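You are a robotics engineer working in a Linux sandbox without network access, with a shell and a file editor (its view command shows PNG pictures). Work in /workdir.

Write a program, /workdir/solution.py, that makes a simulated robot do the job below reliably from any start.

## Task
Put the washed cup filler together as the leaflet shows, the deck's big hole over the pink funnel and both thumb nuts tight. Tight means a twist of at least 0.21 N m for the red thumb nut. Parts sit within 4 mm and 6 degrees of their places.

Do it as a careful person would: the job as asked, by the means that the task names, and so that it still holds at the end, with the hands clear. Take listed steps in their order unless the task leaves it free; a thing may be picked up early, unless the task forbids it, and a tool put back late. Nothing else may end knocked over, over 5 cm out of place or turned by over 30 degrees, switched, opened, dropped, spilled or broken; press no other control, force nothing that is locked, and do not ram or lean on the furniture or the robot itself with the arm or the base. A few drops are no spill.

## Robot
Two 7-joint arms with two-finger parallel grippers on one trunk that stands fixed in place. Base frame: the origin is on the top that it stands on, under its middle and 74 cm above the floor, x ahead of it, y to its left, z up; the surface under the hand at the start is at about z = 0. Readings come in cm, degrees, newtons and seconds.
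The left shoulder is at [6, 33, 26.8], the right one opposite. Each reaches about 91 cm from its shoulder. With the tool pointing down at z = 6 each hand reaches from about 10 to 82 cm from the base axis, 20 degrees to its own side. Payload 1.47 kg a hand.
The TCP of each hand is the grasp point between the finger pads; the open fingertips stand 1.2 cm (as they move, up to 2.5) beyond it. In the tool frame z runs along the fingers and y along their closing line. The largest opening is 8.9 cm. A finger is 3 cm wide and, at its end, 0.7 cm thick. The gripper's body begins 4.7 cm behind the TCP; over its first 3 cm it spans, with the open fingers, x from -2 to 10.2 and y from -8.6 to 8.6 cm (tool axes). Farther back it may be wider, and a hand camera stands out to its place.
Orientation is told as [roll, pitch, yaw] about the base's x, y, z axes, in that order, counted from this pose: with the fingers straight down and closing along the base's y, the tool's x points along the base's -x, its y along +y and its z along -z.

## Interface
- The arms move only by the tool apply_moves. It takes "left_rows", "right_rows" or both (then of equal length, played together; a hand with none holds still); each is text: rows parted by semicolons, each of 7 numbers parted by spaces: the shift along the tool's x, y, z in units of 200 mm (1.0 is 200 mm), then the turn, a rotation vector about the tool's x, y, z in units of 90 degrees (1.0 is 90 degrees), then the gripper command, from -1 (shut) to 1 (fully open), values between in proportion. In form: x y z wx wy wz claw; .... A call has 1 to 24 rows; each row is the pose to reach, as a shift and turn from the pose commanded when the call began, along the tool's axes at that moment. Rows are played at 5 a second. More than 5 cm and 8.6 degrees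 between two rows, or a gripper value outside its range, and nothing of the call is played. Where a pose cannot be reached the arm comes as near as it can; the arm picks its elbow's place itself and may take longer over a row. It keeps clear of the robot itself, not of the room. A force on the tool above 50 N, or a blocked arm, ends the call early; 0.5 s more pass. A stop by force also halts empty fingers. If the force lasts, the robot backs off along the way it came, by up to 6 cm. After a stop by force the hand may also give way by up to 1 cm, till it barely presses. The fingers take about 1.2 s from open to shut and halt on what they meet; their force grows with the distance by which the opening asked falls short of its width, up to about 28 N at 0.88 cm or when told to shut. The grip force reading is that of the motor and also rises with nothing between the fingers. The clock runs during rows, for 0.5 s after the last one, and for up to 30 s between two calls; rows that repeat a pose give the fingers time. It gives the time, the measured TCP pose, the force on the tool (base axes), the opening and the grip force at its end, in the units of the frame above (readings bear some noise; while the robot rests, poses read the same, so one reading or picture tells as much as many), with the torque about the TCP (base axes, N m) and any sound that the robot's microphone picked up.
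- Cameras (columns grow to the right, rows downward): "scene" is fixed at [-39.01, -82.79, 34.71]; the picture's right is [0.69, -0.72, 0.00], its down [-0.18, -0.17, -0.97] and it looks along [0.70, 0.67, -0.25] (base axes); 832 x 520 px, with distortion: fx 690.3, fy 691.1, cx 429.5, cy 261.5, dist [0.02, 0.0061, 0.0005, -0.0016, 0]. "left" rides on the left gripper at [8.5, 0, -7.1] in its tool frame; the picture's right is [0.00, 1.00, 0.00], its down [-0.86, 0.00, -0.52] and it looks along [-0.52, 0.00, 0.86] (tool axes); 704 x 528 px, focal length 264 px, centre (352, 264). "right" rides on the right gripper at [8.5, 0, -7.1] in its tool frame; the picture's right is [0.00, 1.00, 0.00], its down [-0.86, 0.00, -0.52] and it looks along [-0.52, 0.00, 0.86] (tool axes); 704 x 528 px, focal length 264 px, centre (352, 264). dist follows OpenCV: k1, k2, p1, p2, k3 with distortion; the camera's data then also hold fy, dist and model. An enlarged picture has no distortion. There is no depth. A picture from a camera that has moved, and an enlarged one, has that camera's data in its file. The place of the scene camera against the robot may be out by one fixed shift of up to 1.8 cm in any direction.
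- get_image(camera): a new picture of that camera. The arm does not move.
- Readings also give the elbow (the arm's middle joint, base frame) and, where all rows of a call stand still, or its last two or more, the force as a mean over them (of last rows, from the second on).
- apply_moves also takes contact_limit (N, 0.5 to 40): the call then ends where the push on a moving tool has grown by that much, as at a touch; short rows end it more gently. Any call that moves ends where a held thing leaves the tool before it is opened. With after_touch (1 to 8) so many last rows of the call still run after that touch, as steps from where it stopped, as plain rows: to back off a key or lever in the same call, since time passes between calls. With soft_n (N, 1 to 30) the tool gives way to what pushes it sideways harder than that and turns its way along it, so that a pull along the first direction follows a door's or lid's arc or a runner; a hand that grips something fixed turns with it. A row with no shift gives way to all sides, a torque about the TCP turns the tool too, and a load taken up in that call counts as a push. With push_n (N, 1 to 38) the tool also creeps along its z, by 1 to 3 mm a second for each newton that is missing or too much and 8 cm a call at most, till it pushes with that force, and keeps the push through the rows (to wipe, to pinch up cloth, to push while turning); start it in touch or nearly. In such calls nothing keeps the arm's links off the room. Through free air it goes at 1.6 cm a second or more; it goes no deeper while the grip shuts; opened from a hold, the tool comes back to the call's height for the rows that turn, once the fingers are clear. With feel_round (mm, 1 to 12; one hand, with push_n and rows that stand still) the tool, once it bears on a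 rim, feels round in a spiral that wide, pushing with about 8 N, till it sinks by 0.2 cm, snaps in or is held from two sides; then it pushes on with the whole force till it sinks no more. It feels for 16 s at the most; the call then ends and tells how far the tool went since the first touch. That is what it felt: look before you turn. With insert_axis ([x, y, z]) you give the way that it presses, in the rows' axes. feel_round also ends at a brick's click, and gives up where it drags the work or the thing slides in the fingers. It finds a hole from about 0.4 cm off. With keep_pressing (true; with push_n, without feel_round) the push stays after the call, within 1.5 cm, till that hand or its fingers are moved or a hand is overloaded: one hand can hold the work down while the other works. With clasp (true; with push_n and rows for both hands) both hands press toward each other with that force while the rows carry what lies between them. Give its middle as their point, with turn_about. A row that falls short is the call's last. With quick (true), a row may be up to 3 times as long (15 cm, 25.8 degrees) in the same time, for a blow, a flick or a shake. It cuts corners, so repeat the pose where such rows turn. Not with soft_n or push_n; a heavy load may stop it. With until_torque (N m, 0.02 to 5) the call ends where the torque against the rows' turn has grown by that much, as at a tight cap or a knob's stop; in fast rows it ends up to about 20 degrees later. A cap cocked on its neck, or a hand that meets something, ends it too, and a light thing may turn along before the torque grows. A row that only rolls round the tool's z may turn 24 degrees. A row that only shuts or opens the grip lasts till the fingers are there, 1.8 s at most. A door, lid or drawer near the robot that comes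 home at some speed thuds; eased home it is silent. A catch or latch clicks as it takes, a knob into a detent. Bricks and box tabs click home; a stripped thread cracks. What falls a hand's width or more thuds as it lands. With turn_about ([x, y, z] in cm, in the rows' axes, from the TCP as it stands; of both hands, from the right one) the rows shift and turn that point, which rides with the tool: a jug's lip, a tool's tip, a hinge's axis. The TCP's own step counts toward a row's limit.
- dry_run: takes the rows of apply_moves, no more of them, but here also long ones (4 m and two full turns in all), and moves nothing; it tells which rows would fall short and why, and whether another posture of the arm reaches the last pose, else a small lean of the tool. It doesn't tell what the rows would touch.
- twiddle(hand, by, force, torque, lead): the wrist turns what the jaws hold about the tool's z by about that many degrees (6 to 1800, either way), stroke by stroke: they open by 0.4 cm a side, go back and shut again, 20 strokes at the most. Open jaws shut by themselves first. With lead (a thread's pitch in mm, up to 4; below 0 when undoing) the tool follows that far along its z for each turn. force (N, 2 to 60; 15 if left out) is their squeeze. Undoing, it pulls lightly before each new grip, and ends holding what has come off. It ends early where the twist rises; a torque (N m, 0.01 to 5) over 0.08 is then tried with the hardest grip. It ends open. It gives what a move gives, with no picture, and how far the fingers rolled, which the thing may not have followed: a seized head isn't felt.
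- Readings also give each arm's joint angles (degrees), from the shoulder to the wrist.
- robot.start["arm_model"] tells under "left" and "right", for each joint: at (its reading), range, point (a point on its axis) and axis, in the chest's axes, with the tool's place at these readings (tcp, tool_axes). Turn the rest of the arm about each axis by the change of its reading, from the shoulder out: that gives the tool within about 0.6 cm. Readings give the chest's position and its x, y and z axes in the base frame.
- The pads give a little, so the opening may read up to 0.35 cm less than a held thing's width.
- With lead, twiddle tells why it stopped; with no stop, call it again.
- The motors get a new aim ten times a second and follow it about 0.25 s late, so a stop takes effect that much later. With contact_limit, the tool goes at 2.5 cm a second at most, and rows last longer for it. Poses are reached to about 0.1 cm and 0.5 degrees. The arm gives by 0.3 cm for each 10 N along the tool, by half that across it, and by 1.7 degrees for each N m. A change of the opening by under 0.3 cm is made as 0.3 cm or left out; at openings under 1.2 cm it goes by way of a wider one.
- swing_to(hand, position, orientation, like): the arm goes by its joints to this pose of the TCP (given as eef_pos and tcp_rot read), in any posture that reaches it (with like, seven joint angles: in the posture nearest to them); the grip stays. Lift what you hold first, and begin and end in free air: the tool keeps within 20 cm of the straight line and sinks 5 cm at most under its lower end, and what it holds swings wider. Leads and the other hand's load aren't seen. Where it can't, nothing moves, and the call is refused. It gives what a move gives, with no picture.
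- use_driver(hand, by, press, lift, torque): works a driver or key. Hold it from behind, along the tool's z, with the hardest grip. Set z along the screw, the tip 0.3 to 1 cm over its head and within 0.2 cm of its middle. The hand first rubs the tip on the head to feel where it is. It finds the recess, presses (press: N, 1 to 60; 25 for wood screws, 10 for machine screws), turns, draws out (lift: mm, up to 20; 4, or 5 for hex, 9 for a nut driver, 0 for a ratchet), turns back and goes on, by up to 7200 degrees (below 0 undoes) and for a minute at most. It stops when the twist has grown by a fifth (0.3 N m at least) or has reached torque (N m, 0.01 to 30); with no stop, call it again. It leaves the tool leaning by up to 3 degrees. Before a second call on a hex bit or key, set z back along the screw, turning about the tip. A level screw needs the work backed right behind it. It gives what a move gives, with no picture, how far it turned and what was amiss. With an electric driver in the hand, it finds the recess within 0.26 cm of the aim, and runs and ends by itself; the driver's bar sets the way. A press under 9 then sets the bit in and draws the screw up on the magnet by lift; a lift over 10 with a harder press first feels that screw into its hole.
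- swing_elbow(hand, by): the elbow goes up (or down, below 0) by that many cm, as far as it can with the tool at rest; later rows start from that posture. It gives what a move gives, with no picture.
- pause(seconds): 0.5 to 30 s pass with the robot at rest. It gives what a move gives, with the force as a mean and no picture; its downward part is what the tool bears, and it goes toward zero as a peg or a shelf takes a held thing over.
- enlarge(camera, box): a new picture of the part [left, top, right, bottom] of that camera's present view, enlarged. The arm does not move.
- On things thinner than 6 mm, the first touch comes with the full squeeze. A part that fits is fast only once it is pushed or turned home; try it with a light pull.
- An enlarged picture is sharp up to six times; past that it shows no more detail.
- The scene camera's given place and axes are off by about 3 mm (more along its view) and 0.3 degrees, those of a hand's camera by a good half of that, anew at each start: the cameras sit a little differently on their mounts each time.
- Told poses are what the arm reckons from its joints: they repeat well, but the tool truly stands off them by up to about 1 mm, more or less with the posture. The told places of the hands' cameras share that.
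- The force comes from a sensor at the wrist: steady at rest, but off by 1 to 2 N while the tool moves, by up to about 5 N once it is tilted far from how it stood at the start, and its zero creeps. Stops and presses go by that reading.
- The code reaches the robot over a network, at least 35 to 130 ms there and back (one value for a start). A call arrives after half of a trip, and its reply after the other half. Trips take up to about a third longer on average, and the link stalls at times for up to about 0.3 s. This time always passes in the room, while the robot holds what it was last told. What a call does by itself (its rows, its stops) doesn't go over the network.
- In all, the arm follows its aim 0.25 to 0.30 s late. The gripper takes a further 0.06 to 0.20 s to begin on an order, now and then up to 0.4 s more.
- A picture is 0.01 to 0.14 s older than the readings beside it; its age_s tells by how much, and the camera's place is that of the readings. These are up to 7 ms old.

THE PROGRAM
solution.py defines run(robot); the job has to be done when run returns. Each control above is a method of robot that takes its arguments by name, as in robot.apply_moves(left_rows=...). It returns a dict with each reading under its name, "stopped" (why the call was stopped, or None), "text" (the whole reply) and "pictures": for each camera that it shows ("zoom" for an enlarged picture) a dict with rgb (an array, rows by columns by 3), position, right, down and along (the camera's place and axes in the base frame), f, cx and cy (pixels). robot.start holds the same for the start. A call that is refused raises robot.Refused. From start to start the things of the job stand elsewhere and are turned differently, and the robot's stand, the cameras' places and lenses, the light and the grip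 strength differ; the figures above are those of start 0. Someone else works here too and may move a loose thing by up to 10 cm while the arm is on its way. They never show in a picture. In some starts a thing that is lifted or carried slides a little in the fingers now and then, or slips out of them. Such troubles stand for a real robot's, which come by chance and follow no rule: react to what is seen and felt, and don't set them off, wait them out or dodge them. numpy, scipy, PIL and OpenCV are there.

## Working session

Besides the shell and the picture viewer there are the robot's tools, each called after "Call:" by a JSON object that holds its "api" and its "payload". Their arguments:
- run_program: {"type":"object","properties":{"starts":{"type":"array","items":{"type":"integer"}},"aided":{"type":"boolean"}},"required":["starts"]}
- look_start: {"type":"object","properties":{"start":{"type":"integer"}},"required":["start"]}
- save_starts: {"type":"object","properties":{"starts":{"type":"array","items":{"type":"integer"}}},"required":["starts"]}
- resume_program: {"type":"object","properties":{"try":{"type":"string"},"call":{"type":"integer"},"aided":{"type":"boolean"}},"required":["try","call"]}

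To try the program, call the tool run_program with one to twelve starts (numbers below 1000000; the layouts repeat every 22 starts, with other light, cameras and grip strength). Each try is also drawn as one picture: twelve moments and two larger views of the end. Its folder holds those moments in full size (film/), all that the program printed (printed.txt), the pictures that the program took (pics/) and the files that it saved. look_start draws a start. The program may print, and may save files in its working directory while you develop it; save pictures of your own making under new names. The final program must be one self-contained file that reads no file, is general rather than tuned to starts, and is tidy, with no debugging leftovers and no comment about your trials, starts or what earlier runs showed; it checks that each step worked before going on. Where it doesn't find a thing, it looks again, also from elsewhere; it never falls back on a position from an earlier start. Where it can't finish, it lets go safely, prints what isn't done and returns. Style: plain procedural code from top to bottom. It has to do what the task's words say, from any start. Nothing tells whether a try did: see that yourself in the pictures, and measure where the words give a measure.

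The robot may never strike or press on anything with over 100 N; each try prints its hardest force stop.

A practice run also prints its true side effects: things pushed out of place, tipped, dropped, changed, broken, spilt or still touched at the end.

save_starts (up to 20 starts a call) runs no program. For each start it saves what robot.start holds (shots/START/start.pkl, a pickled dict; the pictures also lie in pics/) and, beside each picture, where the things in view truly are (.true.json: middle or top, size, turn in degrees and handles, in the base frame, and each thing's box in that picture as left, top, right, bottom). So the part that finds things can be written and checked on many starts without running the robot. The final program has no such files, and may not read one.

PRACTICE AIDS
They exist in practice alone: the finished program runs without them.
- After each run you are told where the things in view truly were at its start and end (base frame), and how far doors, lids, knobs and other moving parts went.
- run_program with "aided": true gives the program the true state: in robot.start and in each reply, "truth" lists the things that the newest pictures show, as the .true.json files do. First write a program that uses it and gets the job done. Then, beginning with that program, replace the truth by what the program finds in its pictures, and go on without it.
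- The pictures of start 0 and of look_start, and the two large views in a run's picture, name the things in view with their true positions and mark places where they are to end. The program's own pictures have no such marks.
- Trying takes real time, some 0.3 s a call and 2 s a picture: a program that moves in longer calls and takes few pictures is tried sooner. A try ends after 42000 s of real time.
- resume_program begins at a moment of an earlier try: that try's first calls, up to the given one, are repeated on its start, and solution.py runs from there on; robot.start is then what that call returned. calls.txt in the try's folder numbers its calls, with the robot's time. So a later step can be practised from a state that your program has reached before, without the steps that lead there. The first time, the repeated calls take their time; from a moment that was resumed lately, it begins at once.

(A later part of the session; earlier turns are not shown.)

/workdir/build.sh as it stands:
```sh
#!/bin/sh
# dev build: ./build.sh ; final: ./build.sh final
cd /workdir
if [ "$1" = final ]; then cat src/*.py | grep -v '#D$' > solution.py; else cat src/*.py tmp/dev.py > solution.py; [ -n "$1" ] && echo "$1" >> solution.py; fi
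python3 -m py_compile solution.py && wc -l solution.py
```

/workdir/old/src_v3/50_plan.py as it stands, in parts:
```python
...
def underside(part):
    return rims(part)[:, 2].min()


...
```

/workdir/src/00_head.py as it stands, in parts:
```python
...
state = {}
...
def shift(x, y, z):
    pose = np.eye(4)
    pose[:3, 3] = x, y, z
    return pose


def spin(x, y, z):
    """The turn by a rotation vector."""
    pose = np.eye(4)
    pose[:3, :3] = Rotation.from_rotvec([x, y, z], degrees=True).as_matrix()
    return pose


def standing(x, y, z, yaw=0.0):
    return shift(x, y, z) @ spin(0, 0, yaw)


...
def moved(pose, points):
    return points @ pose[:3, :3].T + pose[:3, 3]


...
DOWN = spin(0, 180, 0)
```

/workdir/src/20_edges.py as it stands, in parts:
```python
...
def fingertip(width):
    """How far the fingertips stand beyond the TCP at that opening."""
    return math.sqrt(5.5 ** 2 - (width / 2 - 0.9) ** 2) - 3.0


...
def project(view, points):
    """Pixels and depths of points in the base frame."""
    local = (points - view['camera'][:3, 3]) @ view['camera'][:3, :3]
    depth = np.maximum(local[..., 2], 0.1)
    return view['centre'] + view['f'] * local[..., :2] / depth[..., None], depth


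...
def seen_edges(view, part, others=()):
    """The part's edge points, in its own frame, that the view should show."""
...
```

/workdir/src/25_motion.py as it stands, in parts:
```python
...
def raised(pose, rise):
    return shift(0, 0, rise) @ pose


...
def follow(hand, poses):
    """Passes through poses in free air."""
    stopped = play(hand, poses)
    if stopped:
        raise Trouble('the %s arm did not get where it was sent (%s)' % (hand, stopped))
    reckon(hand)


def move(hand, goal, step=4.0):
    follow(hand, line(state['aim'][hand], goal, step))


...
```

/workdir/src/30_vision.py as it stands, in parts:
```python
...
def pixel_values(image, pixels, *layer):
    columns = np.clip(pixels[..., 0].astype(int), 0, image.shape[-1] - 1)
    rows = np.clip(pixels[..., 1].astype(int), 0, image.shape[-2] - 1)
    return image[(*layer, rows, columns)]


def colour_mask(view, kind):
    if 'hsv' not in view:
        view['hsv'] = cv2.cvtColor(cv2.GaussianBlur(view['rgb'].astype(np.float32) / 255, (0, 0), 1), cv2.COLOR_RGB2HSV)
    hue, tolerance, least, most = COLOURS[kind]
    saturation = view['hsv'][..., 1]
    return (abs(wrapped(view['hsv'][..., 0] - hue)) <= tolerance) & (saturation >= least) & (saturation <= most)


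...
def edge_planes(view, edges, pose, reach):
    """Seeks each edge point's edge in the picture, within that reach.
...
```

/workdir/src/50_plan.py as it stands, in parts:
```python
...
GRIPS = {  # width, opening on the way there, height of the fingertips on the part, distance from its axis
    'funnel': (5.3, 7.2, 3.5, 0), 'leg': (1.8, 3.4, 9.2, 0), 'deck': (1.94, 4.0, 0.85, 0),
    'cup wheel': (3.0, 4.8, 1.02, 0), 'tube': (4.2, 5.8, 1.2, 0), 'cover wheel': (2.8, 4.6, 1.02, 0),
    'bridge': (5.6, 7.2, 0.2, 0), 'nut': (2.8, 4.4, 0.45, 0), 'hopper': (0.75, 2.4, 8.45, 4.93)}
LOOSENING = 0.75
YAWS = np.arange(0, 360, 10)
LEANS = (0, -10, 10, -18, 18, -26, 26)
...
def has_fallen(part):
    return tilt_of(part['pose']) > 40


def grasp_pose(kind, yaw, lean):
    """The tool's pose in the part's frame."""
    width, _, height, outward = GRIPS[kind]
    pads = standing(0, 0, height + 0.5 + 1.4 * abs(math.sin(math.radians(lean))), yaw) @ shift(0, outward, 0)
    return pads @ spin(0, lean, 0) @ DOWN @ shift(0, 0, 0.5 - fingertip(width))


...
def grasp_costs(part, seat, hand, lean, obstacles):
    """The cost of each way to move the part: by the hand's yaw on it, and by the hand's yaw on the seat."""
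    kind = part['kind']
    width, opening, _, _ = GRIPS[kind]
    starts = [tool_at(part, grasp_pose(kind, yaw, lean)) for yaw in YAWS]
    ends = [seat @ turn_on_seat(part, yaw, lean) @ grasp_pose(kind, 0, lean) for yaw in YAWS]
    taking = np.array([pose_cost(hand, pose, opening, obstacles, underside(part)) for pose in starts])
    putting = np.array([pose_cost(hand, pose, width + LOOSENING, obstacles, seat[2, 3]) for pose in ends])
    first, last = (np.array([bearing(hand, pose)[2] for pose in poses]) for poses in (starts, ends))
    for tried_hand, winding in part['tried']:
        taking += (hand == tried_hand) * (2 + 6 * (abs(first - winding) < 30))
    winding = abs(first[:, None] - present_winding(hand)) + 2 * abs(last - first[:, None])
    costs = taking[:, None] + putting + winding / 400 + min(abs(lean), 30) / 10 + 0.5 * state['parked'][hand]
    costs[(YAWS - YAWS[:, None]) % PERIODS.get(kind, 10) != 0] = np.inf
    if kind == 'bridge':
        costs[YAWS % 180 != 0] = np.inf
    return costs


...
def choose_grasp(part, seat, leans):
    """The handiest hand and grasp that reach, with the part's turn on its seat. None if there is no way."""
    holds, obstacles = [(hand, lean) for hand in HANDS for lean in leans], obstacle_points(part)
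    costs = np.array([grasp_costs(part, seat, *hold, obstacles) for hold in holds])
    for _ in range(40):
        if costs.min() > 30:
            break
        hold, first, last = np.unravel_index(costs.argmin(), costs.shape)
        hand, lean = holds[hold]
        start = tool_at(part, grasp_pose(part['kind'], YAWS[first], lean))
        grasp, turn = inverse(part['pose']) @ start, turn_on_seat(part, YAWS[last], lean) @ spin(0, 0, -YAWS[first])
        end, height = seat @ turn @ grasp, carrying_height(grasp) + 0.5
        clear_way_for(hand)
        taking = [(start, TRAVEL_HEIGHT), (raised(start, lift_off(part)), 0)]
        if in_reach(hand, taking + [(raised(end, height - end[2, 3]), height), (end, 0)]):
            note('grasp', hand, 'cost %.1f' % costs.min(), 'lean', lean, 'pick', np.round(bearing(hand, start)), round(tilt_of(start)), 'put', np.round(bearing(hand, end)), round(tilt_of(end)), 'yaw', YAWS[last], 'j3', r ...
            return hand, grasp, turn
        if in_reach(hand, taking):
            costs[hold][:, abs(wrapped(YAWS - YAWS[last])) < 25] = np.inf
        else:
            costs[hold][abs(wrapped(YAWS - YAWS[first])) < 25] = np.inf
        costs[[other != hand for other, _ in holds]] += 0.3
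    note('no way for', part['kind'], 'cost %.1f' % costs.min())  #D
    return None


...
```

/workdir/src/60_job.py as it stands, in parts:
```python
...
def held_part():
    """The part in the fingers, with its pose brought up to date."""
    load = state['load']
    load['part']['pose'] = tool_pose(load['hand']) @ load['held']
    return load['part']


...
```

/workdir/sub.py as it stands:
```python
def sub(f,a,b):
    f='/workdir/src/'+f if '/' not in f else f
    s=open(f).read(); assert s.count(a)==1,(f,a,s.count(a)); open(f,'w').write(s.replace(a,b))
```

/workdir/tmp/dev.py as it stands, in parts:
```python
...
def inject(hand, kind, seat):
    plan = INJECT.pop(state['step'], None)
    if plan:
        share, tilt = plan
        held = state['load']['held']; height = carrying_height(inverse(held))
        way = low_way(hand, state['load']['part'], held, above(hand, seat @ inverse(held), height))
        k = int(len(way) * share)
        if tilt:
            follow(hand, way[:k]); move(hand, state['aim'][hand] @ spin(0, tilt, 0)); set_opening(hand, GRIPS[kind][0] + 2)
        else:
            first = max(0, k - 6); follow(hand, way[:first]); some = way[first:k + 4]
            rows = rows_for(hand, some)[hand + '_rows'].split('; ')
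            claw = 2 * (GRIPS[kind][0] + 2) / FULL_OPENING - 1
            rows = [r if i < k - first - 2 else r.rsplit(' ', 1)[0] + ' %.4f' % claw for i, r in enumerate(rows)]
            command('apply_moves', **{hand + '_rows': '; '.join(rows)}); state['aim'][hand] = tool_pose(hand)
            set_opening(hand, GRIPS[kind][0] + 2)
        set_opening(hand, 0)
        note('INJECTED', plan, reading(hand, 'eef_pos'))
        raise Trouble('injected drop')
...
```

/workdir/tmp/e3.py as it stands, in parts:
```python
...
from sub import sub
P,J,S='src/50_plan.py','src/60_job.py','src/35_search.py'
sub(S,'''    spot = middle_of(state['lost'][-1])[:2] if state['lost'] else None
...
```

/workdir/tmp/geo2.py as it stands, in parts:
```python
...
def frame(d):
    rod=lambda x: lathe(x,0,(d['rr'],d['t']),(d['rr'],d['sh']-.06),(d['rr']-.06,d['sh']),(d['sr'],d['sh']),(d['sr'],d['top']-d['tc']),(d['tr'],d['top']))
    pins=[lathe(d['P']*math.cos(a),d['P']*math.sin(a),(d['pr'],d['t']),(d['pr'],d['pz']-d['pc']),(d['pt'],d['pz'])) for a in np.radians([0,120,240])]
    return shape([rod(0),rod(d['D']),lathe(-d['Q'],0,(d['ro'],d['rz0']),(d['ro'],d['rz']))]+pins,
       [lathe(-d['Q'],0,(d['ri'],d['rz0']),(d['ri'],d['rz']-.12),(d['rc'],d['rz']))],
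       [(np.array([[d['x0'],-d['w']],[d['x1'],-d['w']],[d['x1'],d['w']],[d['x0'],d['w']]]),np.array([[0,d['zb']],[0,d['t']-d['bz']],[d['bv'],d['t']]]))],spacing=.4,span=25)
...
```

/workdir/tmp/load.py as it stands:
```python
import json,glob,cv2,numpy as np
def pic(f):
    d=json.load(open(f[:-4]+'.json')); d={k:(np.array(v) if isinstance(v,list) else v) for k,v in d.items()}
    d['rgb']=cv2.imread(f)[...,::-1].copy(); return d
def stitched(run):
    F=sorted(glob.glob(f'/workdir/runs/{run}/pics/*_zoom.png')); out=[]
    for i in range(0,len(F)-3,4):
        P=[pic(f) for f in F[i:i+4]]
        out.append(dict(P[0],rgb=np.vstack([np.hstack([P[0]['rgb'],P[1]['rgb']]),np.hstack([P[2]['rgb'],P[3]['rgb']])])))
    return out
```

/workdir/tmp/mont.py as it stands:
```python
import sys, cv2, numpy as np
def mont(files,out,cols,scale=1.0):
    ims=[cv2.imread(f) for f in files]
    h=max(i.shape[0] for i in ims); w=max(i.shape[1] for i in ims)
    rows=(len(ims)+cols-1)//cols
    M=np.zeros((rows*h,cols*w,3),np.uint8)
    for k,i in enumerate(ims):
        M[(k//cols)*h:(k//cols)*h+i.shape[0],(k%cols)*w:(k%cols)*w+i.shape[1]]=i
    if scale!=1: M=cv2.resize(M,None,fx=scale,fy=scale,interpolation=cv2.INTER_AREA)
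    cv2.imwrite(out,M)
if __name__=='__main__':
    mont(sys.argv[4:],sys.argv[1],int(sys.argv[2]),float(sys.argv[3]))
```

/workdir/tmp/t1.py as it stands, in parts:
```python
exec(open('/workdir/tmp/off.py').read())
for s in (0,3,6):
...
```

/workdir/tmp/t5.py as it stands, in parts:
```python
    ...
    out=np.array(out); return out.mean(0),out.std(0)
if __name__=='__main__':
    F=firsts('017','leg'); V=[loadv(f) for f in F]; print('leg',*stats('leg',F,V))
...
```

Call:
{"api": "run_program", "payload": {"starts": [0]}}

```text
start 0: the program ran to its end; ended at 319 s after 224 calls; force stops 0; side effects: none; picture: runs/022_start0/film.png
truly, at the start (base frame, cm): filler frame middle [29.4, -13.0, 9.9], turned -90.0 degrees; filler funnel middle [49.1, 25.9, 2.6], turned -72.0 degrees; filler leg middle [18.1, 25.9, 7.2], turned -107.0 degrees; filler leg middle [22.3, 24.6, 7.2], turned -107.0 degrees; filler leg middle [26.5, 23.3, 7.2], turned -107.0 degrees; filler deck middle [24.3, 8.5, 1.3], turned -50.0 degrees; cup wheel middle [43.0, 9.0, 1.1], turned -78.0 degrees; portion tube middle [17.3, -31.9, 1.4], turned -117.0 degrees; portion tube middle [20.1, -41.8, 1.4], turned -96.0 degrees; portion tube middle [24.5, -27.5, 1.4], turned -82.0 degrees; portion tube middle [25.7, -35.3, 1.4], turned -95.0 degrees; portion tube middle [27.7, -41.8, 1.4], turned -90.0 degrees; cover wheel middle [41.0, -32.6, 1.0], turned -65.0 degrees; hopper bridge middle [24.1, -51.3, 0.5], turned -72.0 degrees; filler hopper middle [44.1, -49.6, 4.9], turned -94.0 degrees; red thumb nut middle [38.3, 21.7, 0.8], turned 92.0 degrees
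truly, at the end (base frame, cm): filler frame middle [29.4, -13.0, 9.9], turned -90.0 degrees; filler funnel middle [22.8, -13.0, 9.6], turned 164.0 degrees; filler leg middle [24.8, -18.3, 7.0], turned -147.0 degrees; filler leg middle [24.8, -7.6, 7.0], turned -20.0 degrees; filler leg middle [34.1, -13.0, 7.0], turned -154.0 degrees; filler deck middle [24.3, 8.5, 1.3], turned -50.0 degrees; cup wheel middle [43.0, 9.0, 1.1], turned -78.0 degrees; portion tube middle [12.8, -24.7, 1.4], turned -109.0 degrees; portion tube middle [17.3, -31.9, 1.4], turned -117.0 degrees; portion tube middle [20.1, -41.8, 1.4], turned -96.0 degrees; portion tube middle [24.5, -27.5, 1.4], turned -82.0 degrees; portion tube middle [25.7, -35.3, 1.4], turned -95.0 degrees; portion tube middle [27.7, -41.8, 1.4], turned -90.0 degrees; cover wheel middle [41.0, -32.6, 1.0], turned -65.0 degrees; hopper bridge middle [24.1, -51.3, 0.5], turned -72.0 degrees; filler hopper middle [44.1, -49.6, 4.9], turned -94.0 degrees
Step 1: injected drop.
Step 1: the right arm did not get where it was sent (stopped in row 1 (right hand): the held thing left the tool; the commanded pose is now the measured one).
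Step 2: injected drop.
```

```bash
cd /workdir; cat > tmp/lg.sh <<'E'
#!/bin/sh
# lg.sh RUNDIR [lines] [width]
grep -v "likely\|dry run:\|reckon\|assembly\|local \|width " /workdir/runs/$1/log.txt | sed 's/\[v[0-9]*\]\(\[v[0-9]*\]\)*\(\[v[0-9]*\]\)/..\2/; s/stopped in row/row/; s/; the commanded[^[]*/ /; s/the force on the tool changed by as much as was asked/touch/' | cut -c1-${3:-170} | head -${2:-70}
E
chmod +x tmp/lg.sh; tmp/lg.sh 022_start0
```

```text
== 0 funnel time 0 calls 0
grasp left cost 1.6 lean -10 pick [ 44. -10. 110.] 170 put [ 49. -70. 110.] 170 yaw 40 j3 30.1
calibrated left [ 0.06 -0.05  0.04  0.17 -0.18  0.28] [ 27.79 -13.03] -0.02 score 0.78
..[v24]   before grasp [49.11 25.85  0.  ] moved [0.02 0.  ] fit 0.96
   way 7 7 9 12 15 15 15 15 17 17 17 17 17 17 17 20 20 22 22 22 22
   heard thud 66.7
INJECTED (0.25, 0) [45.01, 9.18, 22.97]
TROUBLE injected drop
== 0 funnel time 72 calls 53
..[v32]   stray funnel [34.77 37.36  1.56] tilt 74.4 fit 0.74 False
   stray funnel [44.52 10.36 16.51] tilt 21.1 fit 0.00 False
   spots [array([46., 35.,  0.]), array([13., -2.,  0.]), array([12., 16.,  0.]), array([45., 47.,  0.])]
grasp right cost 15.1 lean -45 pick [ 71.  70. 205.] 151 put [ 78.  59. 314.] 135 yaw 240 j3 -0.6
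calibrated right [ 0.02  0.26  0.11 -0.1  -0.13  0.09] [ 27.84 -13.03] -0.19 score 0.80
..[v36]   before grasp [34.83 37.41  1.56] moved [0.06 0.1 ] fit 0.82
   way 7 10 14 17 20 24 24 23 23 20 20 17 17 15 15 15 14 14 14 14 13 13 13 12 12 12 12 11 11 8 5 5 5 5 5 5 5 5 5 5 5 5 5 5 5 5 5 5 5 5 5 5
   stopped: row 1 (right hand): the held thing left the tool [0.3, 0.3, 0.1] [30.82, 33.44, 12.35]
TROUBLE the right arm did not get where it was sent (row 1 (right hand): the held thing left the tool 
== 0 funnel time 122 calls 87
..[v56]   stray funnel [32.53 35.34  0.04] tilt 0.1 fit 0.98 False
   stray funnel [30.53 37.07  1.03] tilt 36.7 fit 0.48 True
   stray funnel [32.36 35.4   6.12] tilt 178.3 fit 0.33 True
   stray funnel [45.17 59.03  5.21] tilt 78.8 fit 0.00 False
   stray funnel [34.55 37.62  8.  ] tilt 88.9 fit 0.00 False
grasp left cost 1.7 lean -10 pick [ 27.   4. 109.] 170 put [ 49. -70. 110.] 170 yaw 40 j3 11.7
[v57]   before grasp [32.55 35.42  0.  ] moved [0.03 0.  ] fit 0.95
   way 7 10 14 18 22 22 22 22 22 22 22 22 22 22 22 22 22 22 22 22 22 22
[v58]   in hand [-0.   -0.03 -0.11] [ 0.1  0.  -0. ] fit 0.89 5.41
[v60]   in hand [-0.    0.01 -0.06] [-0.1  0.  -0. ] fit 0.84 5.41
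[v61]   stopped: row 14 (left hand): touch [-0.2, 0.2, 0.7] [22.5, -13.17, 12.9]
   pressed, left 0.06 [-0.2, 0.2, 0.7] [-0.07, 0.02, -0.02]
[v62]   check [-0.01  0.15  0.01] [0.1 0.1 0. ] fit 0.96
== 1 leg time 173 calls 124
grasp left cost 4.0 lean 0 pick [ 23. -25. 185.] 180 put [ 54. -59.  89.] 180 yaw 30 j3 50.1
[v63]   before grasp [26.52 23.22  1.2 ] moved [0.07 0.  ] fit 0.98
   way 15 16 16 16 16 16 16 16 16 16 16 16 16 16 16 16 19 19 22 22 22
   heard thud 193.0
INJECTED (0.35, 0) [34.96, 3.89, 27.22]
TROUBLE injected drop
== 1 leg time 197 calls 140
..[v99]   stray leg [32.26 14.07  0.06] tilt 0.1 fit 0.95 False
   stray leg [15.15 31.59  2.77] tilt 68.9 fit 0.00 False
   stray leg [19.94 22.27  6.64] tilt 110.5 fit 0.00 False
   stray leg [30.81 24.74  2.88] tilt 103.4 fit 0.00 False
   stray leg [32.39 13.27  0.13] tilt 74.0 fit 0.00 False
   stray leg [18.14 29.85  0.11] tilt 77.2 fit 0.00 False
   stray leg [28.74 24.38  0.78] tilt 89.2 fit 0.00 False
   stray leg [33.19  3.14 15.93] tilt 22.6 fit 0.00 False
   stray leg [36.04  6.48 26.49] tilt 157.4 fit 0.00 False
grasp left cost 3.2 lean 0 pick [ 32. -36.  96.] 180 put [ 54. -59.  89.] 180 yaw 30 j3 23.5
[v100]   before grasp [32.28 14.1  -0.  ] moved [0.06 0.  ] fit 0.97
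   way 14 14 14 14 14 14 14 16 19 22 22 22
[v101]   in hand [-0.    0.    0.03] [ 0.  -0.  -0.1] fit 0.90 1.79
[v103]   in hand [-0.    0.   -0.01] [-0.  -0.  -0.1] fit 0.89 1.79
[v104]   pressed, left 0.06 [-0.5, 1.2, 4.0] [0.06, 0.08, -0.01]
[v105]   check [0.06 0.04 0.05] [ 0.1 -0.1 -0. ] fit 0.97
== 2 leg time 239 calls 176
grasp right cost 3.4 lean 0 pick [ 60.  74. 264.] 180 put [ 32.  54. 154.] 180 yaw 260 j3 -0.9
[v106]   before grasp [22.32 24.54  1.2 ] moved [0.04 0.  ] fit 0.96
   way 15 15 15 15 15 15 15 16 16 16 16 16 16 18 20 20 22
[v107]   in hand [-0.    0.12 -0.03] [0.2 0.  0. ] fit 0.89 1.79
..[v110]   in hand [-0.27 -0.02  0.42] [-0.3  0.4  0. ] fit 0.83 1.76
[v111]   pressed, left -0.15 [-0.2, -0.2, 0.2] [-0.01, -0.01, 0.0]
[v112]   check [-0.03 -0.03 -0.11] [ 0.   0.1 -0. ] fit 0.95
== 3 leg time 282 calls 201
grasp left cost 4.3 lean -18 pick [ 15. -30. 180.] 162 put [ 55. -70. 180.] 162 yaw 110 j3 -16.2
[v113]   before grasp [18.09 25.84  1.2 ] moved [0.03 0.  ] fit 0.92
   way 15 15 15 15 15 15 15 15 15 15 15 15 15 15 18 22 22 22 22 22
[v114]   in hand [ 0.   -0.02 -0.01] [ 0.1  0.  -0.1] fit 0.92 1.76
[v116]   in hand [-0.   -0.    0.02] [ 0.  -0.  -0.1] fit 0.88 1.76
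```

```bash
cd /workdir/runs/022_start0; sed -n 60,75p calls.txt | cut -c1-160;  sed -n 76,88p calls.txt | cut -c1-120; ls film; python3 /workdir/tmp/mont.py /workdir/tmp/m.png 3 0.55 v027.jpg v028.jpg v036.jpg
```

```text
60 79.2 s enlarge
61 79.9 s enlarge
62 83.1 s apply_moves
63 83.2 s enlarge
64 86.6 s apply_moves
65 87.8 s swing_elbow
66 87.9 s dry_run
67 93.4 s apply_moves
68 94.7 s apply_moves
69 94.7 s enlarge
70 97.6 s apply_moves
71 97.7 s enlarge
72 100.6 s apply_moves
73 100.7 s enlarge
74 102.4 s swing_elbow
75 103.3 s swing_elbow
76 107.2 s apply_moves
77 107.3 s enlarge
78 109.5 s apply_moves
79 109.5 s enlarge
80 110.8 s apply_moves
81 113.2 s apply_moves
82 115.2 s apply_moves
83 116.9 s apply_moves
84 117.9 s apply_moves
85 118.7 s apply_moves
86 120.3 s pause
87 122.3 s apply_moves
88 127.8 s apply_moves
00_0s.png
01_18s.png
02_43s.png
03_60s.png
04_79s.png
05_101s.png
06_128s.png
07_151s.png
08_180s.png
09_213s.png
10_270s.png
11_319s.png
```

View /workdir/runs/022_start0/film.png

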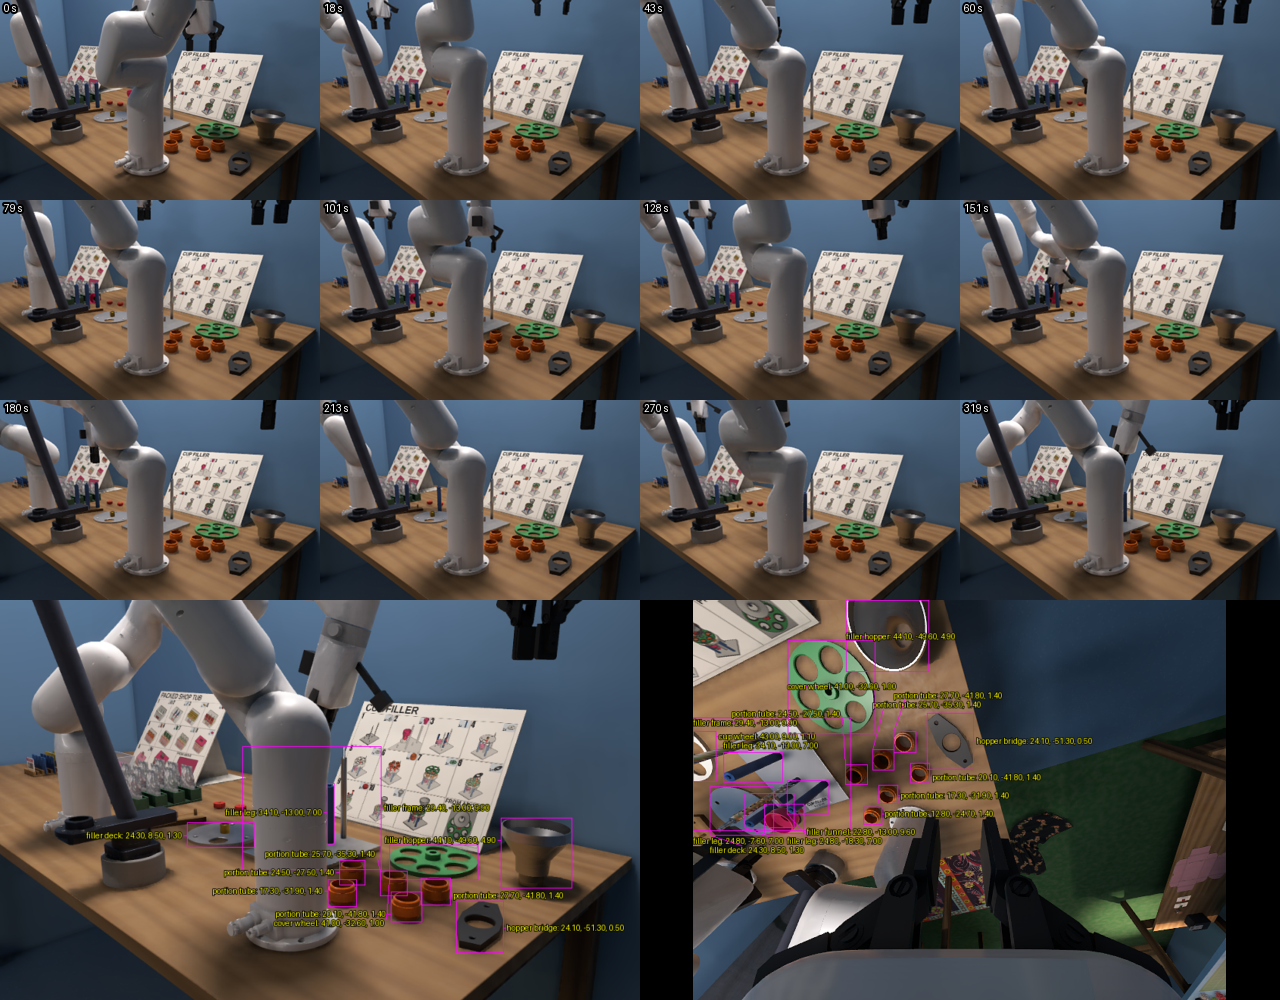

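View /workdir/tmp/m.png

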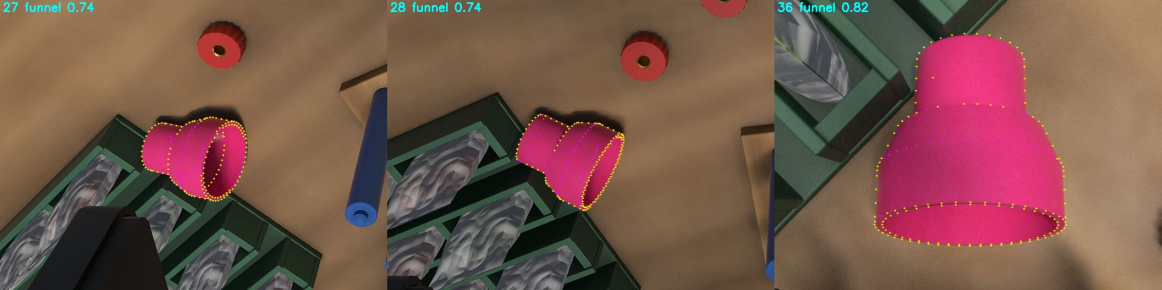

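```bash
cd /workdir; cat > tmp/e4.py <<'E'
import sys; sys.path.insert(0,'/workdir')
from sub import sub
P,J,S='src/50_plan.py','src/60_job.py','src/35_search.py'
sub(P,'''def grasp_pose(kind, yaw, lean):
    """The tool's pose in the part's frame."""
    width, _, height, outward = GRIPS[kind]
    pads = standing(0, 0, height + 0.5 + 1.4 * abs(math.sin(math.radians(lean))), yaw) @ shift(0, outward, 0)
    return pads @ spin(0, lean, 0) @ DOWN @ shift(0, 0, 0.5 - fingertip(width))
''','''def grasp_pose(part, yaw, lean):
    """The tool's pose in the part's frame. A fallen part is taken deeper, as it only has to be stood on the table."""
    width, _, height, outward = GRIPS[part['kind']]
    past, slant = 0, abs(math.sin(math.radians(lean)))
    if has_fallen(part):
        height, past = FALLEN_GRIP_HEIGHTS.get(part['kind'], height), -0.3 * np.sign(lean)
    pads = standing(0, 0, height + 0.5 + 1.4 * slant, yaw) @ shift(past, outward, 0)
    return pads @ spin(0, lean, 0) @ DOWN @ shift(0, 0, 0.5 - fingertip(width))
''')
sub(P,"LOOSENING = 0.75\n","FALLEN_GRIP_HEIGHTS = {'funnel': 2.6, 'leg': 8.0, 'tube': 0.15, 'nut': 0.1}\nLOOSENING = 0.75\n")
sub(P,"grasp_pose(kind, yaw, lean)) for","grasp_pose(part, yaw, lean)) for")
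sub(P,"grasp_pose(kind, 0, lean)","grasp_pose(part, 0, lean)")
sub(P,"grasp_pose(part['kind'], YAWS","grasp_pose(part, YAWS")
sub('tmp/dev.py',"follow(hand, way[:k]); move(hand, state['aim'][hand] @ spin(0, tilt, 0));","follow(hand, way[:k]); move(hand, raised(state['aim'][hand], max(0, 9 - underside(held_part())))); move(hand, state['aim'][hand] @ spin(0, tilt, 0));")
E
python3 tmp/e4.py; ./build.sh "INJECT={1:(0.45,-30),4:(0.3,0),5:(0.7,0),6:(0.3,-55),7:(0.3,0),12:(0.5,0),13:(0.3,0),14:(0.3,-60),16:(0.3,-30)}"
```

```text
1673 solution.py
```

Call:
{"api": "run_program", "payload": {"starts": [8]}}

```text
start 8: the program ran to its end; ended at 579 s after 458 calls; force stops 0; side effects: none; picture: runs/023_start8/film.png
truly, at the start (base frame, cm): filler frame middle [34.4, -18.0, 9.9], turned -90.0 degrees; filler funnel middle [59.7, 8.6, 2.6], turned -79.0 degrees; filler leg middle [26.4, 23.7, 7.2], turned -116.0 degrees; filler leg middle [30.4, 21.8, 7.2], turned -116.0 degrees; filler leg middle [34.3, 19.8, 7.2], turned -116.0 degrees; filler deck middle [17.1, 1.1, 1.3], turned -82.0 degrees; cup wheel middle [43.3, 2.8, 1.1], turned -82.0 degrees; portion tube middle [16.5, -27.2, 1.4], turned -109.0 degrees; portion tube middle [17.0, -33.8, 1.4], turned -88.0 degrees; portion tube middle [14.3, -46.5, 1.4], turned -99.0 degrees; portion tube middle [32.1, -31.0, 1.4], turned -76.0 degrees; portion tube middle [28.7, -38.7, 1.4], turned -71.0 degrees; portion tube middle [31.0, -46.0, 1.4], turned -96.0 degrees; cover wheel middle [46.0, -37.6, 1.0], turned -65.0 degrees; hopper bridge middle [29.4, -55.9, 0.5], turned -99.0 degrees; filler hopper middle [49.0, -54.9, 4.9], turned -87.0 degrees
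truly, at the end (base frame, cm): filler frame middle [34.4, -18.0, 9.9], turned -90.0 degrees; filler funnel middle [27.6, -18.0, 9.6], turned -119.0 degrees; filler leg middle [29.7, -12.6, 7.0], turned -156.0 degrees; filler leg middle [39.0, -17.9, 7.0], turned -126.0 degrees; filler leg middle [35.5, -4.9, 0.9], turned 46.0 degrees; filler deck middle [21.0, 10.1, 1.3], turned -82.0 degrees; cup wheel middle [43.3, 2.8, 1.1], turned -82.0 degrees; portion tube middle [16.5, -27.2, 1.4], turned -109.0 degrees; portion tube middle [17.0, -33.8, 1.4], turned -88.0 degrees; portion tube middle [14.3, -46.5, 1.4], turned -99.0 degrees; portion tube middle [32.1, -31.0, 1.4], turned -76.0 degrees; portion tube middle [28.7, -38.7, 1.4], turned -71.0 degrees; portion tube middle [31.0, -46.0, 1.4], turned -96.0 degrees; cover wheel middle [46.0, -37.6, 1.0], turned -65.0 degrees; hopper bridge middle [29.4, -55.9, 0.5], turned -99.0 degrees; filler hopper middle [49.0, -54.9, 4.9], turned -87.0 degrees
Step 2: injected drop.
Step 2: no way was found to take the leg.
Step 2: no way was found to take the leg.
Step 2: no way was found to take the leg.
Step 2: no way was found to take the leg.
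Step 2: no way was found to take the leg.
Step 2: the hand did not get down to the leg.
Step 4: the hand did not get down to the leg.
Step 4: no way was found to take the leg.
Step 4: no way was found to take the leg.
Step 4: the hand did not get down to the leg.
Step 4: the hand did not get down to the leg.
Step 4: no way was found to take the leg.
Step 4: the hand did not get down to the leg.
Step 4: the hand did not get down to the leg.
Not done. Still to be fitted: leg, deck, cup wheel, tube, tube, tube, tube, tube, tube, cover wheel, bridge, nut, nut, hopper.
```

```bash
cd /workdir; tmp/lg.sh 023_start8 400 | grep -v "fit 0.00" | sed -n 8,120p
```

```text
[v25]   pressed, left 0.01 [0.2, 0.2, 3.0] [-0.02, 0.09, 0.0]
[v26]   check [0.04 0.03 0.04] [ 0.1 -0.1  0. ] fit 0.98
== 1 leg time 83 calls 58
grasp left cost 4.7 lean 0 pick [ 31. -25. 175.] 180 put [ 61. -57.  87.] 180 yaw 30 j3 3.9
[v27]   before grasp [34.31 19.87  1.2 ] moved [0.04 0.  ] fit 0.97
   way 15 15 15 16 16 16 16 16 16 16 16 16 16 16 16 16 19 22 22 22
   heard thud 106.7
INJECTED (0.45, -30) [40.24, 5.19, 27.18]
TROUBLE injected drop
== 1 leg time 110 calls 75
..[v59]   stray leg [31.16 -0.75  0.89] tilt 89.9 fit 0.88 False
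   stray leg [39.42 -8.68  0.91] tilt 90.1 fit 0.87 True
   spots [array([ 12., -16.,   0.]), array([14., 19.,  0.]), array([25., 14.,  0.]), array([50., -9.,  0.])]
no way for leg cost 43.9
no way for leg cost 44.8
no way for leg cost 43.4
no way for leg cost 43.4
   spots []
   spots [array([ 12., -16.,   0.]), array([14., 19.,  0.]), array([25., 14.,  0.]), array([50., -9.,  0.])]
grasp left cost 3.5 lean -18 pick [ 36. -47. 237.] 162 put [ 49. -82. 292.] 162 yaw 210 j3 -15.3
[v60]   before grasp [29.77  6.52  0.  ] moved [0.03 0.  ] fit 0.97
   way 3 5 5 5 5 5 7 9 9 10 10 10 10 9 9 7 4
[v61]   in hand [ 0.   -0.02 -0.02] [ 0. -0. -0.] fit 0.95 2.85
   stopped: row 11 (left hand): touch [-0.3, -0.9, 0.7] [12.61, -15.7, 3.28]
   set down [ 12.05 -16.04   0.03] 0.2 [-0.3, -0.9, 0.7]
   spots [array([12., 18.,  0.]), array([25., 14.,  0.]), array([30.,  3.,  0.]), array([ 18., -12.,   0.])]
no way for leg cost 44.7
no way for leg cost 43.4
no way for leg cost 43.4
no way for leg cost 43.7
   spots []
   spots [array([21., 10.,  0.])]
grasp right cost 0.1 lean 0 pick [ 36.  72. 194.] 180 put [ 46.  71. 193.] 180 yaw 230 j3 6.3
calibrated right [ 0.04 -0.01 -0.   -0.05  0.13  0.05] [ 32.78 -18.  ] -0.1 score 0.86
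..[v65]   before grasp [17.12  1.04  0.  ] moved [0.03 0.17] fit 0.91
   way 4 7 10 13 13 13 10 7 7 5
..[v67]   in hand [-0.12 -0.01  0.03] [ 0.1 -0.  -0.1] fit 0.91 1.91
   stopped: row 10 (right hand): touch [0.1, 0.4, -3.0] [20.98, 9.99, 3.34]
   set down [21.    9.96  0.03] 0.0 [0.1, 0.4, -3.0]
   spots [array([12., -7.,  0.]), array([25., -3.,  0.]), array([50., -9.,  0.]), array([35., 13.,  0.])]
no way for leg cost 44.1
no way for leg cost 43.4
no way for leg cost 43.4
no way for leg cost 43.7
   spots []
TROUBLE no way was found to take the leg
== 1 leg time 259 calls 215
..[v115]   stray leg [31.1  -0.82  0.88] tilt 89.6 fit 0.93 False
   stray leg [31.1  -0.81  0.87] tilt 89.4 fit 0.91 True
   stray leg [31.11 -0.81  0.88] tilt 89.5 fit 0.91 True
   stray leg [31.1  -0.81  0.9 ] tilt 89.5 fit 0.91 True
   stray leg [31.1  -0.81  0.87] tilt 89.4 fit 0.90 True
   stray leg [39.35 -8.77  0.9 ] tilt 89.7 fit 0.85 True
   stray leg [39.34 -8.77  0.92] tilt 89.8 fit 0.85 True
   stray leg [39.34 -8.77  0.89] tilt 89.7 fit 0.85 True
   stray leg [39.34 -8.77  0.91] tilt 89.8 fit 0.84 True
   stray leg [39.35 -8.77  0.91] tilt 89.7 fit 0.83 True
   stray leg [33.11 -3.01 -0.27] tilt 90.1 fit 0.76 False
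   stray leg [ 41.66 -11.25  -0.22] tilt 90.2 fit 0.57 False
   spots [array([13., -4.,  0.]), array([25., -3.,  0.]), array([50., -9.,  0.]), array([35., 13.,  0.])]
no way for leg cost 44.0
no way for leg cost 43.4
no way for leg cost 43.4
no way for leg cost 43.7
   spots []
TROUBLE no way was found to take the leg
== 1 leg time 277 calls 233
..[v163]   stray leg [31.12 -0.82  0.89] tilt 89.3 fit 0.86 False
   stray leg [31.11 -0.83  0.86] tilt 89.2 fit 0.86 True
   stray leg [31.11 -0.83  0.9 ] tilt 89.3 fit 0.85 True
   stray leg [31.11 -0.82  0.9 ] tilt 89.3 fit 0.85 True
   stray leg [39.36 -8.77  1.  ] tilt 90.3 fit 0.83 True
   stray leg [39.37 -8.77  1.02] tilt 90.4 fit 0.82 True
   stray leg [39.37 -8.78  1.01] tilt 90.3 fit 0.82 True
   stray leg [39.37 -8.78  0.99] tilt 90.1 fit 0.82 True
   stray leg [39.37 -8.78  0.99] tilt 90.4 fit 0.81 True
   stray leg [31.76 -1.61  0.3 ] tilt 73.6 fit 0.60 True
   spots [array([12., -7.,  0.]), array([25., -3.,  0.]), array([50., -9.,  0.]), array([35., 13.,  0.])]
no way for leg cost 44.1
no way for leg cost 43.4
no way for leg cost 43.4
no way for leg cost 43.7
   spots []
TROUBLE no way was found to take the leg
== 1 leg time 295 calls 251
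..[v211]   stray leg [31.13 -0.81  0.91] tilt 89.9 fit 0.91 False
   stray leg [31.13 -0.8   0.94] tilt 89.8 fit 0.90 True
   stray leg [31.12 -0.8   0.92] tilt 89.6 fit 0.89 True
   stray leg [31.12 -0.79  0.92] tilt 89.6 fit 0.88 True
   stray leg [31.12 -0.8   0.91] tilt 89.5 fit 0.87 True
   stray leg [39.36 -8.77  0.9 ] tilt 89.4 fit 0.83 True
   stray leg [39.36 -8.77  0.87] tilt 89.2 fit 0.82 True
   stray leg [39.36 -8.77  0.88] tilt 89.3 fit 0.82 True
   stray leg [39.36 -8.77  0.89] tilt 89.3 fit 0.82 True
   stray leg [39.36 -8.77  0.88] tilt 89.3 fit 0.82 True
   stray leg [39.67 -8.84  1.93] tilt 106.0 fit 0.72 True
   stray leg [31.82 -1.96 -1.06] tilt 67.1 fit 0.59 True
   spots [array([12., -6.,  0.]), array([24., -3.,  0.]), array([35., 13.,  0.]), array([13., 22.,  0.])]
no way for leg cost 44.2
no way for leg cost 43.5
no way for leg cost 43.7
no way for leg cost 46.3
   spots []
TROUBLE no way was found to take the leg
== 1 leg time 313 calls 269
..[v259]   stray leg [31.12 -0.81  0.83] tilt 89.3 fit 0.92 False
   stray leg [31.13 -0.81  0.8 ] tilt 89.2 fit 0.91 True
   stray leg [31.13 -0.82  0.79] tilt 89.2 fit 0.91 True
   stray leg [31.13 -0.82  0.78] tilt 89.1 fit 0.91 True
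   stray leg [31.11 -0.82  0.82] tilt 89.1 fit 0.88 True
   stray leg [39.36 -8.78  0.88] tilt 90.0 fit 0.85 True
   stray leg [39.36 -8.77  0.9 ] tilt 90.0 fit 0.84 True
   stray leg [39.37 -8.78  0.89] tilt 90.0 fit 0.84 True
```

```bash
cd /workdir; tmp/lg.sh 023_start8 900 | grep -v "stray\|no way for\|spots" | sed -n 32,90p; grep -n "stray leg" runs/023_start8/log.txt | head -3 | cut -c1-260; ls runs/023_start8/*.pkl | grep state
```

```text
== 1 leg time 259 calls 215
TROUBLE no way was found to take the leg
== 1 leg time 277 calls 233
TROUBLE no way was found to take the leg
== 1 leg time 295 calls 251
TROUBLE no way was found to take the leg
== 1 leg time 313 calls 269
TROUBLE no way was found to take the leg
== 1 leg time 332 calls 287
grasp right cost 22.0 lean -45 pick [42. 37. 81.] 132 put [ 28.  76. 209.] 135 yaw 270 j3 -2.6
[v308]   before grasp [31.21 -0.78  0.9 ] moved [0.08 0.13] fit 0.82
   stopped: row 9 (right hand): touch [-0.4, 0.4, -0.6] [39.91, -8.24, 3.42]
TROUBLE the hand did not get down to the leg
== 1 leg time 362 calls 313
grasp right cost 4.9 lean 0 pick [60. 66. 86.] 180 put [36. 24. 55.] 180 yaw 330 j3 -31.7
[v309]   before grasp [30.46 21.75  1.2 ] moved [0.04 0.  ] fit 0.94
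   way 15 16 16 16 16 16 16 16 16 16 16 16 16 19 22 22 22
[v310]   in hand [ 0.    0.04 -0.05] [0.1 0.  0. ] fit 0.91 1.79
[v312]   in hand [-0.    0.01  0.01] [-0.1  0.   0. ] fit 0.89 1.79
[v313]   pressed, left 0.04 [-1.1, -0.4, 4.0] [-0.15, 0.13, -0.01]
[v314]   check [-0.03  0.04  0.06] [-0.  -0.1 -0. ] fit 0.94
== 2 leg time 393 calls 335
grasp right cost 1.5 lean 0 pick [ 60.  70. 130.] 180 put [ 31.  41. 141.] 180 yaw 260 j3 -26.6
[v315]   before grasp [26.43 23.64  1.2 ] moved [0.02 0.  ] fit 0.96
   way 15 15 15 15 15 15 15 15 15 15 15 17 20 20 22
[v316]   in hand [ 0.    0.05 -0.04] [0.1 0.  0.5] fit 0.91 1.76
[v318]   in hand [-0.   -0.08  0.02] [ 0. -0. -0.] fit 0.87 1.76
[v319]   stopped: row 12 (right hand): touch [-0.3, 0.0, -0.4] [29.68, -12.61, 12.73]
   pressed, left 0.05 [-0.3, 0.0, -0.4] [0.03, -0.06, 0.0]
[v320]   check [-0.   -0.04  0.06] [-0.1 -0.  -0. ] fit 0.97
== 3 leg time 428 calls 358
grasp right cost 29.9 lean -45 pick [42. 37. 81.] 132 put [ 28.  76. 209.] 135 yaw 270 j3 -7.3
[v321]   before grasp [31.21 -0.75  0.9 ] moved [0.03 0.01] fit 0.80
   stopped: row 8 (right hand): touch [-0.2, 0.3, -0.3] [39.92, -8.22, 3.42]
TROUBLE the hand did not get down to the leg
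== 3 leg time 447 calls 370
TROUBLE no way was found to take the leg
== 3 leg time 458 calls 375
TROUBLE no way was found to take the leg
== 3 leg time 473 calls 387
grasp right cost 21.7 lean -45 pick [42. 37. 81.] 132 put [ 29.  76. 210.] 135 yaw 270 j3 10.4
[v370]   before grasp [31.21 -0.76  0.91] moved [0.09 0.13] fit 0.81
   stopped: row 9 (right hand): touch [-1.7, 0.3, 1.2] [39.87, -8.21, 3.4]
TROUBLE the hand did not get down to the leg
== 3 leg time 499 calls 407
grasp right cost 29.8 lean -45 pick [42. 37. 81.] 132 put [ 29.  76. 210.] 135 yaw 270 j3 9.1
[v371]   before grasp [31.21 -0.78  0.91] moved [0.02 0.  ] fit 0.81
   stopped: row 9 (right hand): touch [-1.9, 0.4, 1.1] [39.79, -8.25, 3.4]
TROUBLE the hand did not get down to the leg
== 3 leg time 519 calls 419
TROUBLE no way was found to take the leg
== 3 leg time 529 calls 423
grasp right cost 21.8 lean -45 pick [42. 37. 81.] 132 put [ 29.  76. 210.] 135 yaw 270 j3 10.6
[v404]   before grasp [31.21 -0.76  0.92] moved [0.08 0.17] fit 0.81
   stopped: row 8 (right hand): touch [-0.8, -0.1, -0.2] [39.81, -8.19, 3.4]
TROUBLE the hand did not get down to the leg
== 3 leg time 555 calls 445
grasp right cost 29.7 lean -45 pick [42. 37. 81.] 132 put [ 28.  76. 209.] 135 yaw 270 j3 10.5
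[v405]   before grasp [31.21 -0.77  0.92] moved [0.   0.02] fit 0.82
44:[v28][v29][v30][v31][v32][v33][v34][v35][v36][v37][v38][v39][v40][v41][v42][v43][v44][v45][v46][v47][v48][v49][v50][v51][v52][v53][v54][v55][v56][v57][v58][v59]   stray leg [31.16 -0.75  0.89] tilt 89.9 fit 0.88 False
45:   stray leg [39.42 -8.68  0.91] tilt 90.1 fit 0.87 True
46:   stray leg [40.39 -9.64 -2.05] tilt 25.6 fit 0.00 False
runs/023_start8/state0.pkl
runs/023_start8/state215.pkl
runs/023_start8/state233.pkl
runs/023_start8/state251.pkl
runs/023_start8/state269.pkl
runs/023_start8/state287.pkl
runs/023_start8/state313.pkl
runs/023_start8/state335.pkl
runs/023_start8/state358.pkl
runs/023_start8/state370.pkl
runs/023_start8/state375.pkl
runs/023_start8/state387.pkl
runs/023_start8/state407.pkl
runs/023_start8/state419.pkl
runs/023_start8/state423.pkl
runs/023_start8/state445.pkl
runs/023_start8/state58.pkl
runs/023_start8/state75.pkl
```

```bash
cd /workdir/runs/023_start8; python3 /workdir/tmp/mont.py /workdir/tmp/m.png 3 0.6 v030.jpg v031.jpg v034.jpg v035.jpg v038.jpg v039.jpg; ls v*.jpg | tail -1
```

```text
v405.jpg
```

View /workdir/tmp/m.png

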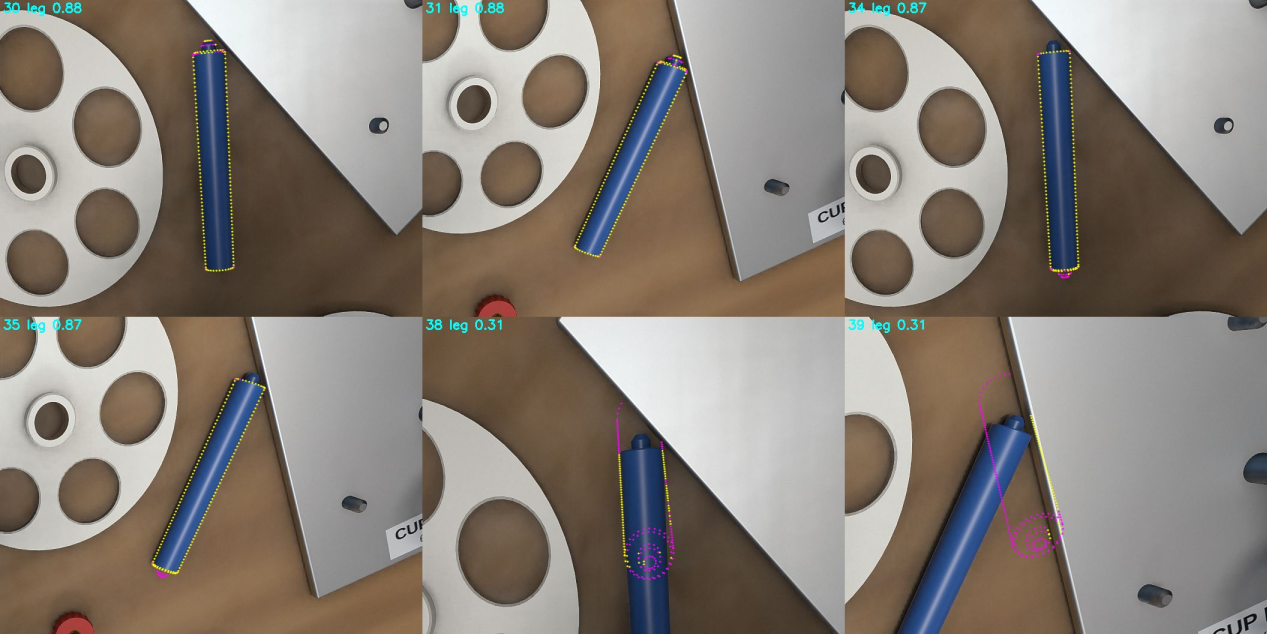

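```bash
cd /workdir; cat > tmp/t6.py <<'E'
exec(open('/workdir/tmp/off.py').read())
def ld(n,run='023_start8'):
    d=pickle.load(open(f'/workdir/runs/{run}/v{n:03d}.pkl','rb'))
    rgb=cv2.imdecode(d['jpg'],1)[...,::-1].copy()
    soft=cv2.GaussianBlur(np.sqrt(rgb.astype(np.float32))*16,(0,0),1.1)
    v=dict(d,rgb=rgb,slopes=(cv2.Sobel(soft,-1,1,0)/8,cv2.Sobel(soft,-1,0,1)/8))
    return v,dict(kind=d['kind'],pose=d['pose']),d['others']
if __name__=='__main__':
  for n in list(range(28,404)):
    try: v,p,o=ld(n)
    except Exception: continue
    if p['kind']!='leg' or n%2: continue
    good=math.dist(p['pose'][:3,3],(31.12,-0.8,0.9))<0.25; bad=math.dist(p['pose'][:3,3],(39.37,-8.76,0.9))<0.25
    if not(good or bad) or n%8>1: continue
    r=[]
    for m in (n,n+1):
        v,p,o=ld(m); e=seen_edges(v,p,o); e=e[e[:,2]>11.6]
        r+=[edge_planes(v,e,p['pose'],0.12)[0].mean(), pixel_values(colour_mask(v,'leg'),project(v,moved(p['pose'],e[:,:3]*[.5,.5,1]))[0]).mean()]
    print(n,'good' if good else 'BAD ',np.round(r,2))
E
python3 tmp/t6.py 2>&1 | head -40
```

```text
32 BAD  [0.12 0.   0.06 0.  ]
72 BAD  [0.22 0.   0.   0.  ]
80 good [0.6  1.   0.44 0.5 ]
88 good [0.73 1.   0.38 0.56]
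96 BAD  [0.35 0.   0.25 0.  ]
112 BAD  [0.22 0.   0.07 0.  ]
120 BAD  [0.13 0.   0.   0.  ]
136 good [0.56 1.   0.55 0.64]
152 good [0.69 0.94 0.59 0.77]
160 BAD  [0.17 0.   0.   0.  ]
168 good [0.67 1.   0.5  0.59]
176 BAD  [0.26 0.   0.27 0.  ]
184 BAD  [0.3 0.  0.  0. ]
192 BAD  [0.26 0.   0.   0.  ]
208 BAD  [0.22 0.   0.   0.  ]
216 BAD  [0.26 0.   0.12 0.  ]
224 BAD  [0.17 0.   0.2  0.  ]
232 good [0.73 1.   0.38 0.56]
240 good [0.8  1.   0.33 0.56]
256 BAD  [0.22 0.   0.27 0.  ]
264 BAD  [0.09 0.   0.   0.  ]
272 BAD  [0.18 0.   0.13 0.  ]
280 BAD  [0.26 0.   0.   0.  ]
304 BAD  [0.22 0.   0.07 0.  ]
328 BAD  [0.3 0.  0.2 0. ]
336 good [0.6  1.   0.59 0.86]
344 BAD  [0.14 0.   0.   0.  ]
352 good [0.81 1.   0.44 0.5 ]
360 BAD  [0.18 0.   0.06 0.  ]
368 BAD  [0.23 0.   0.06 0.  ]
376 BAD  [0.18 0.   0.07 0.  ]
384 good [0.56 0.75 0.5  0.45]
392 BAD  [0.09 0.   0.   0.  ]
400 BAD  [0.05 0.   0.   0.  ]
```

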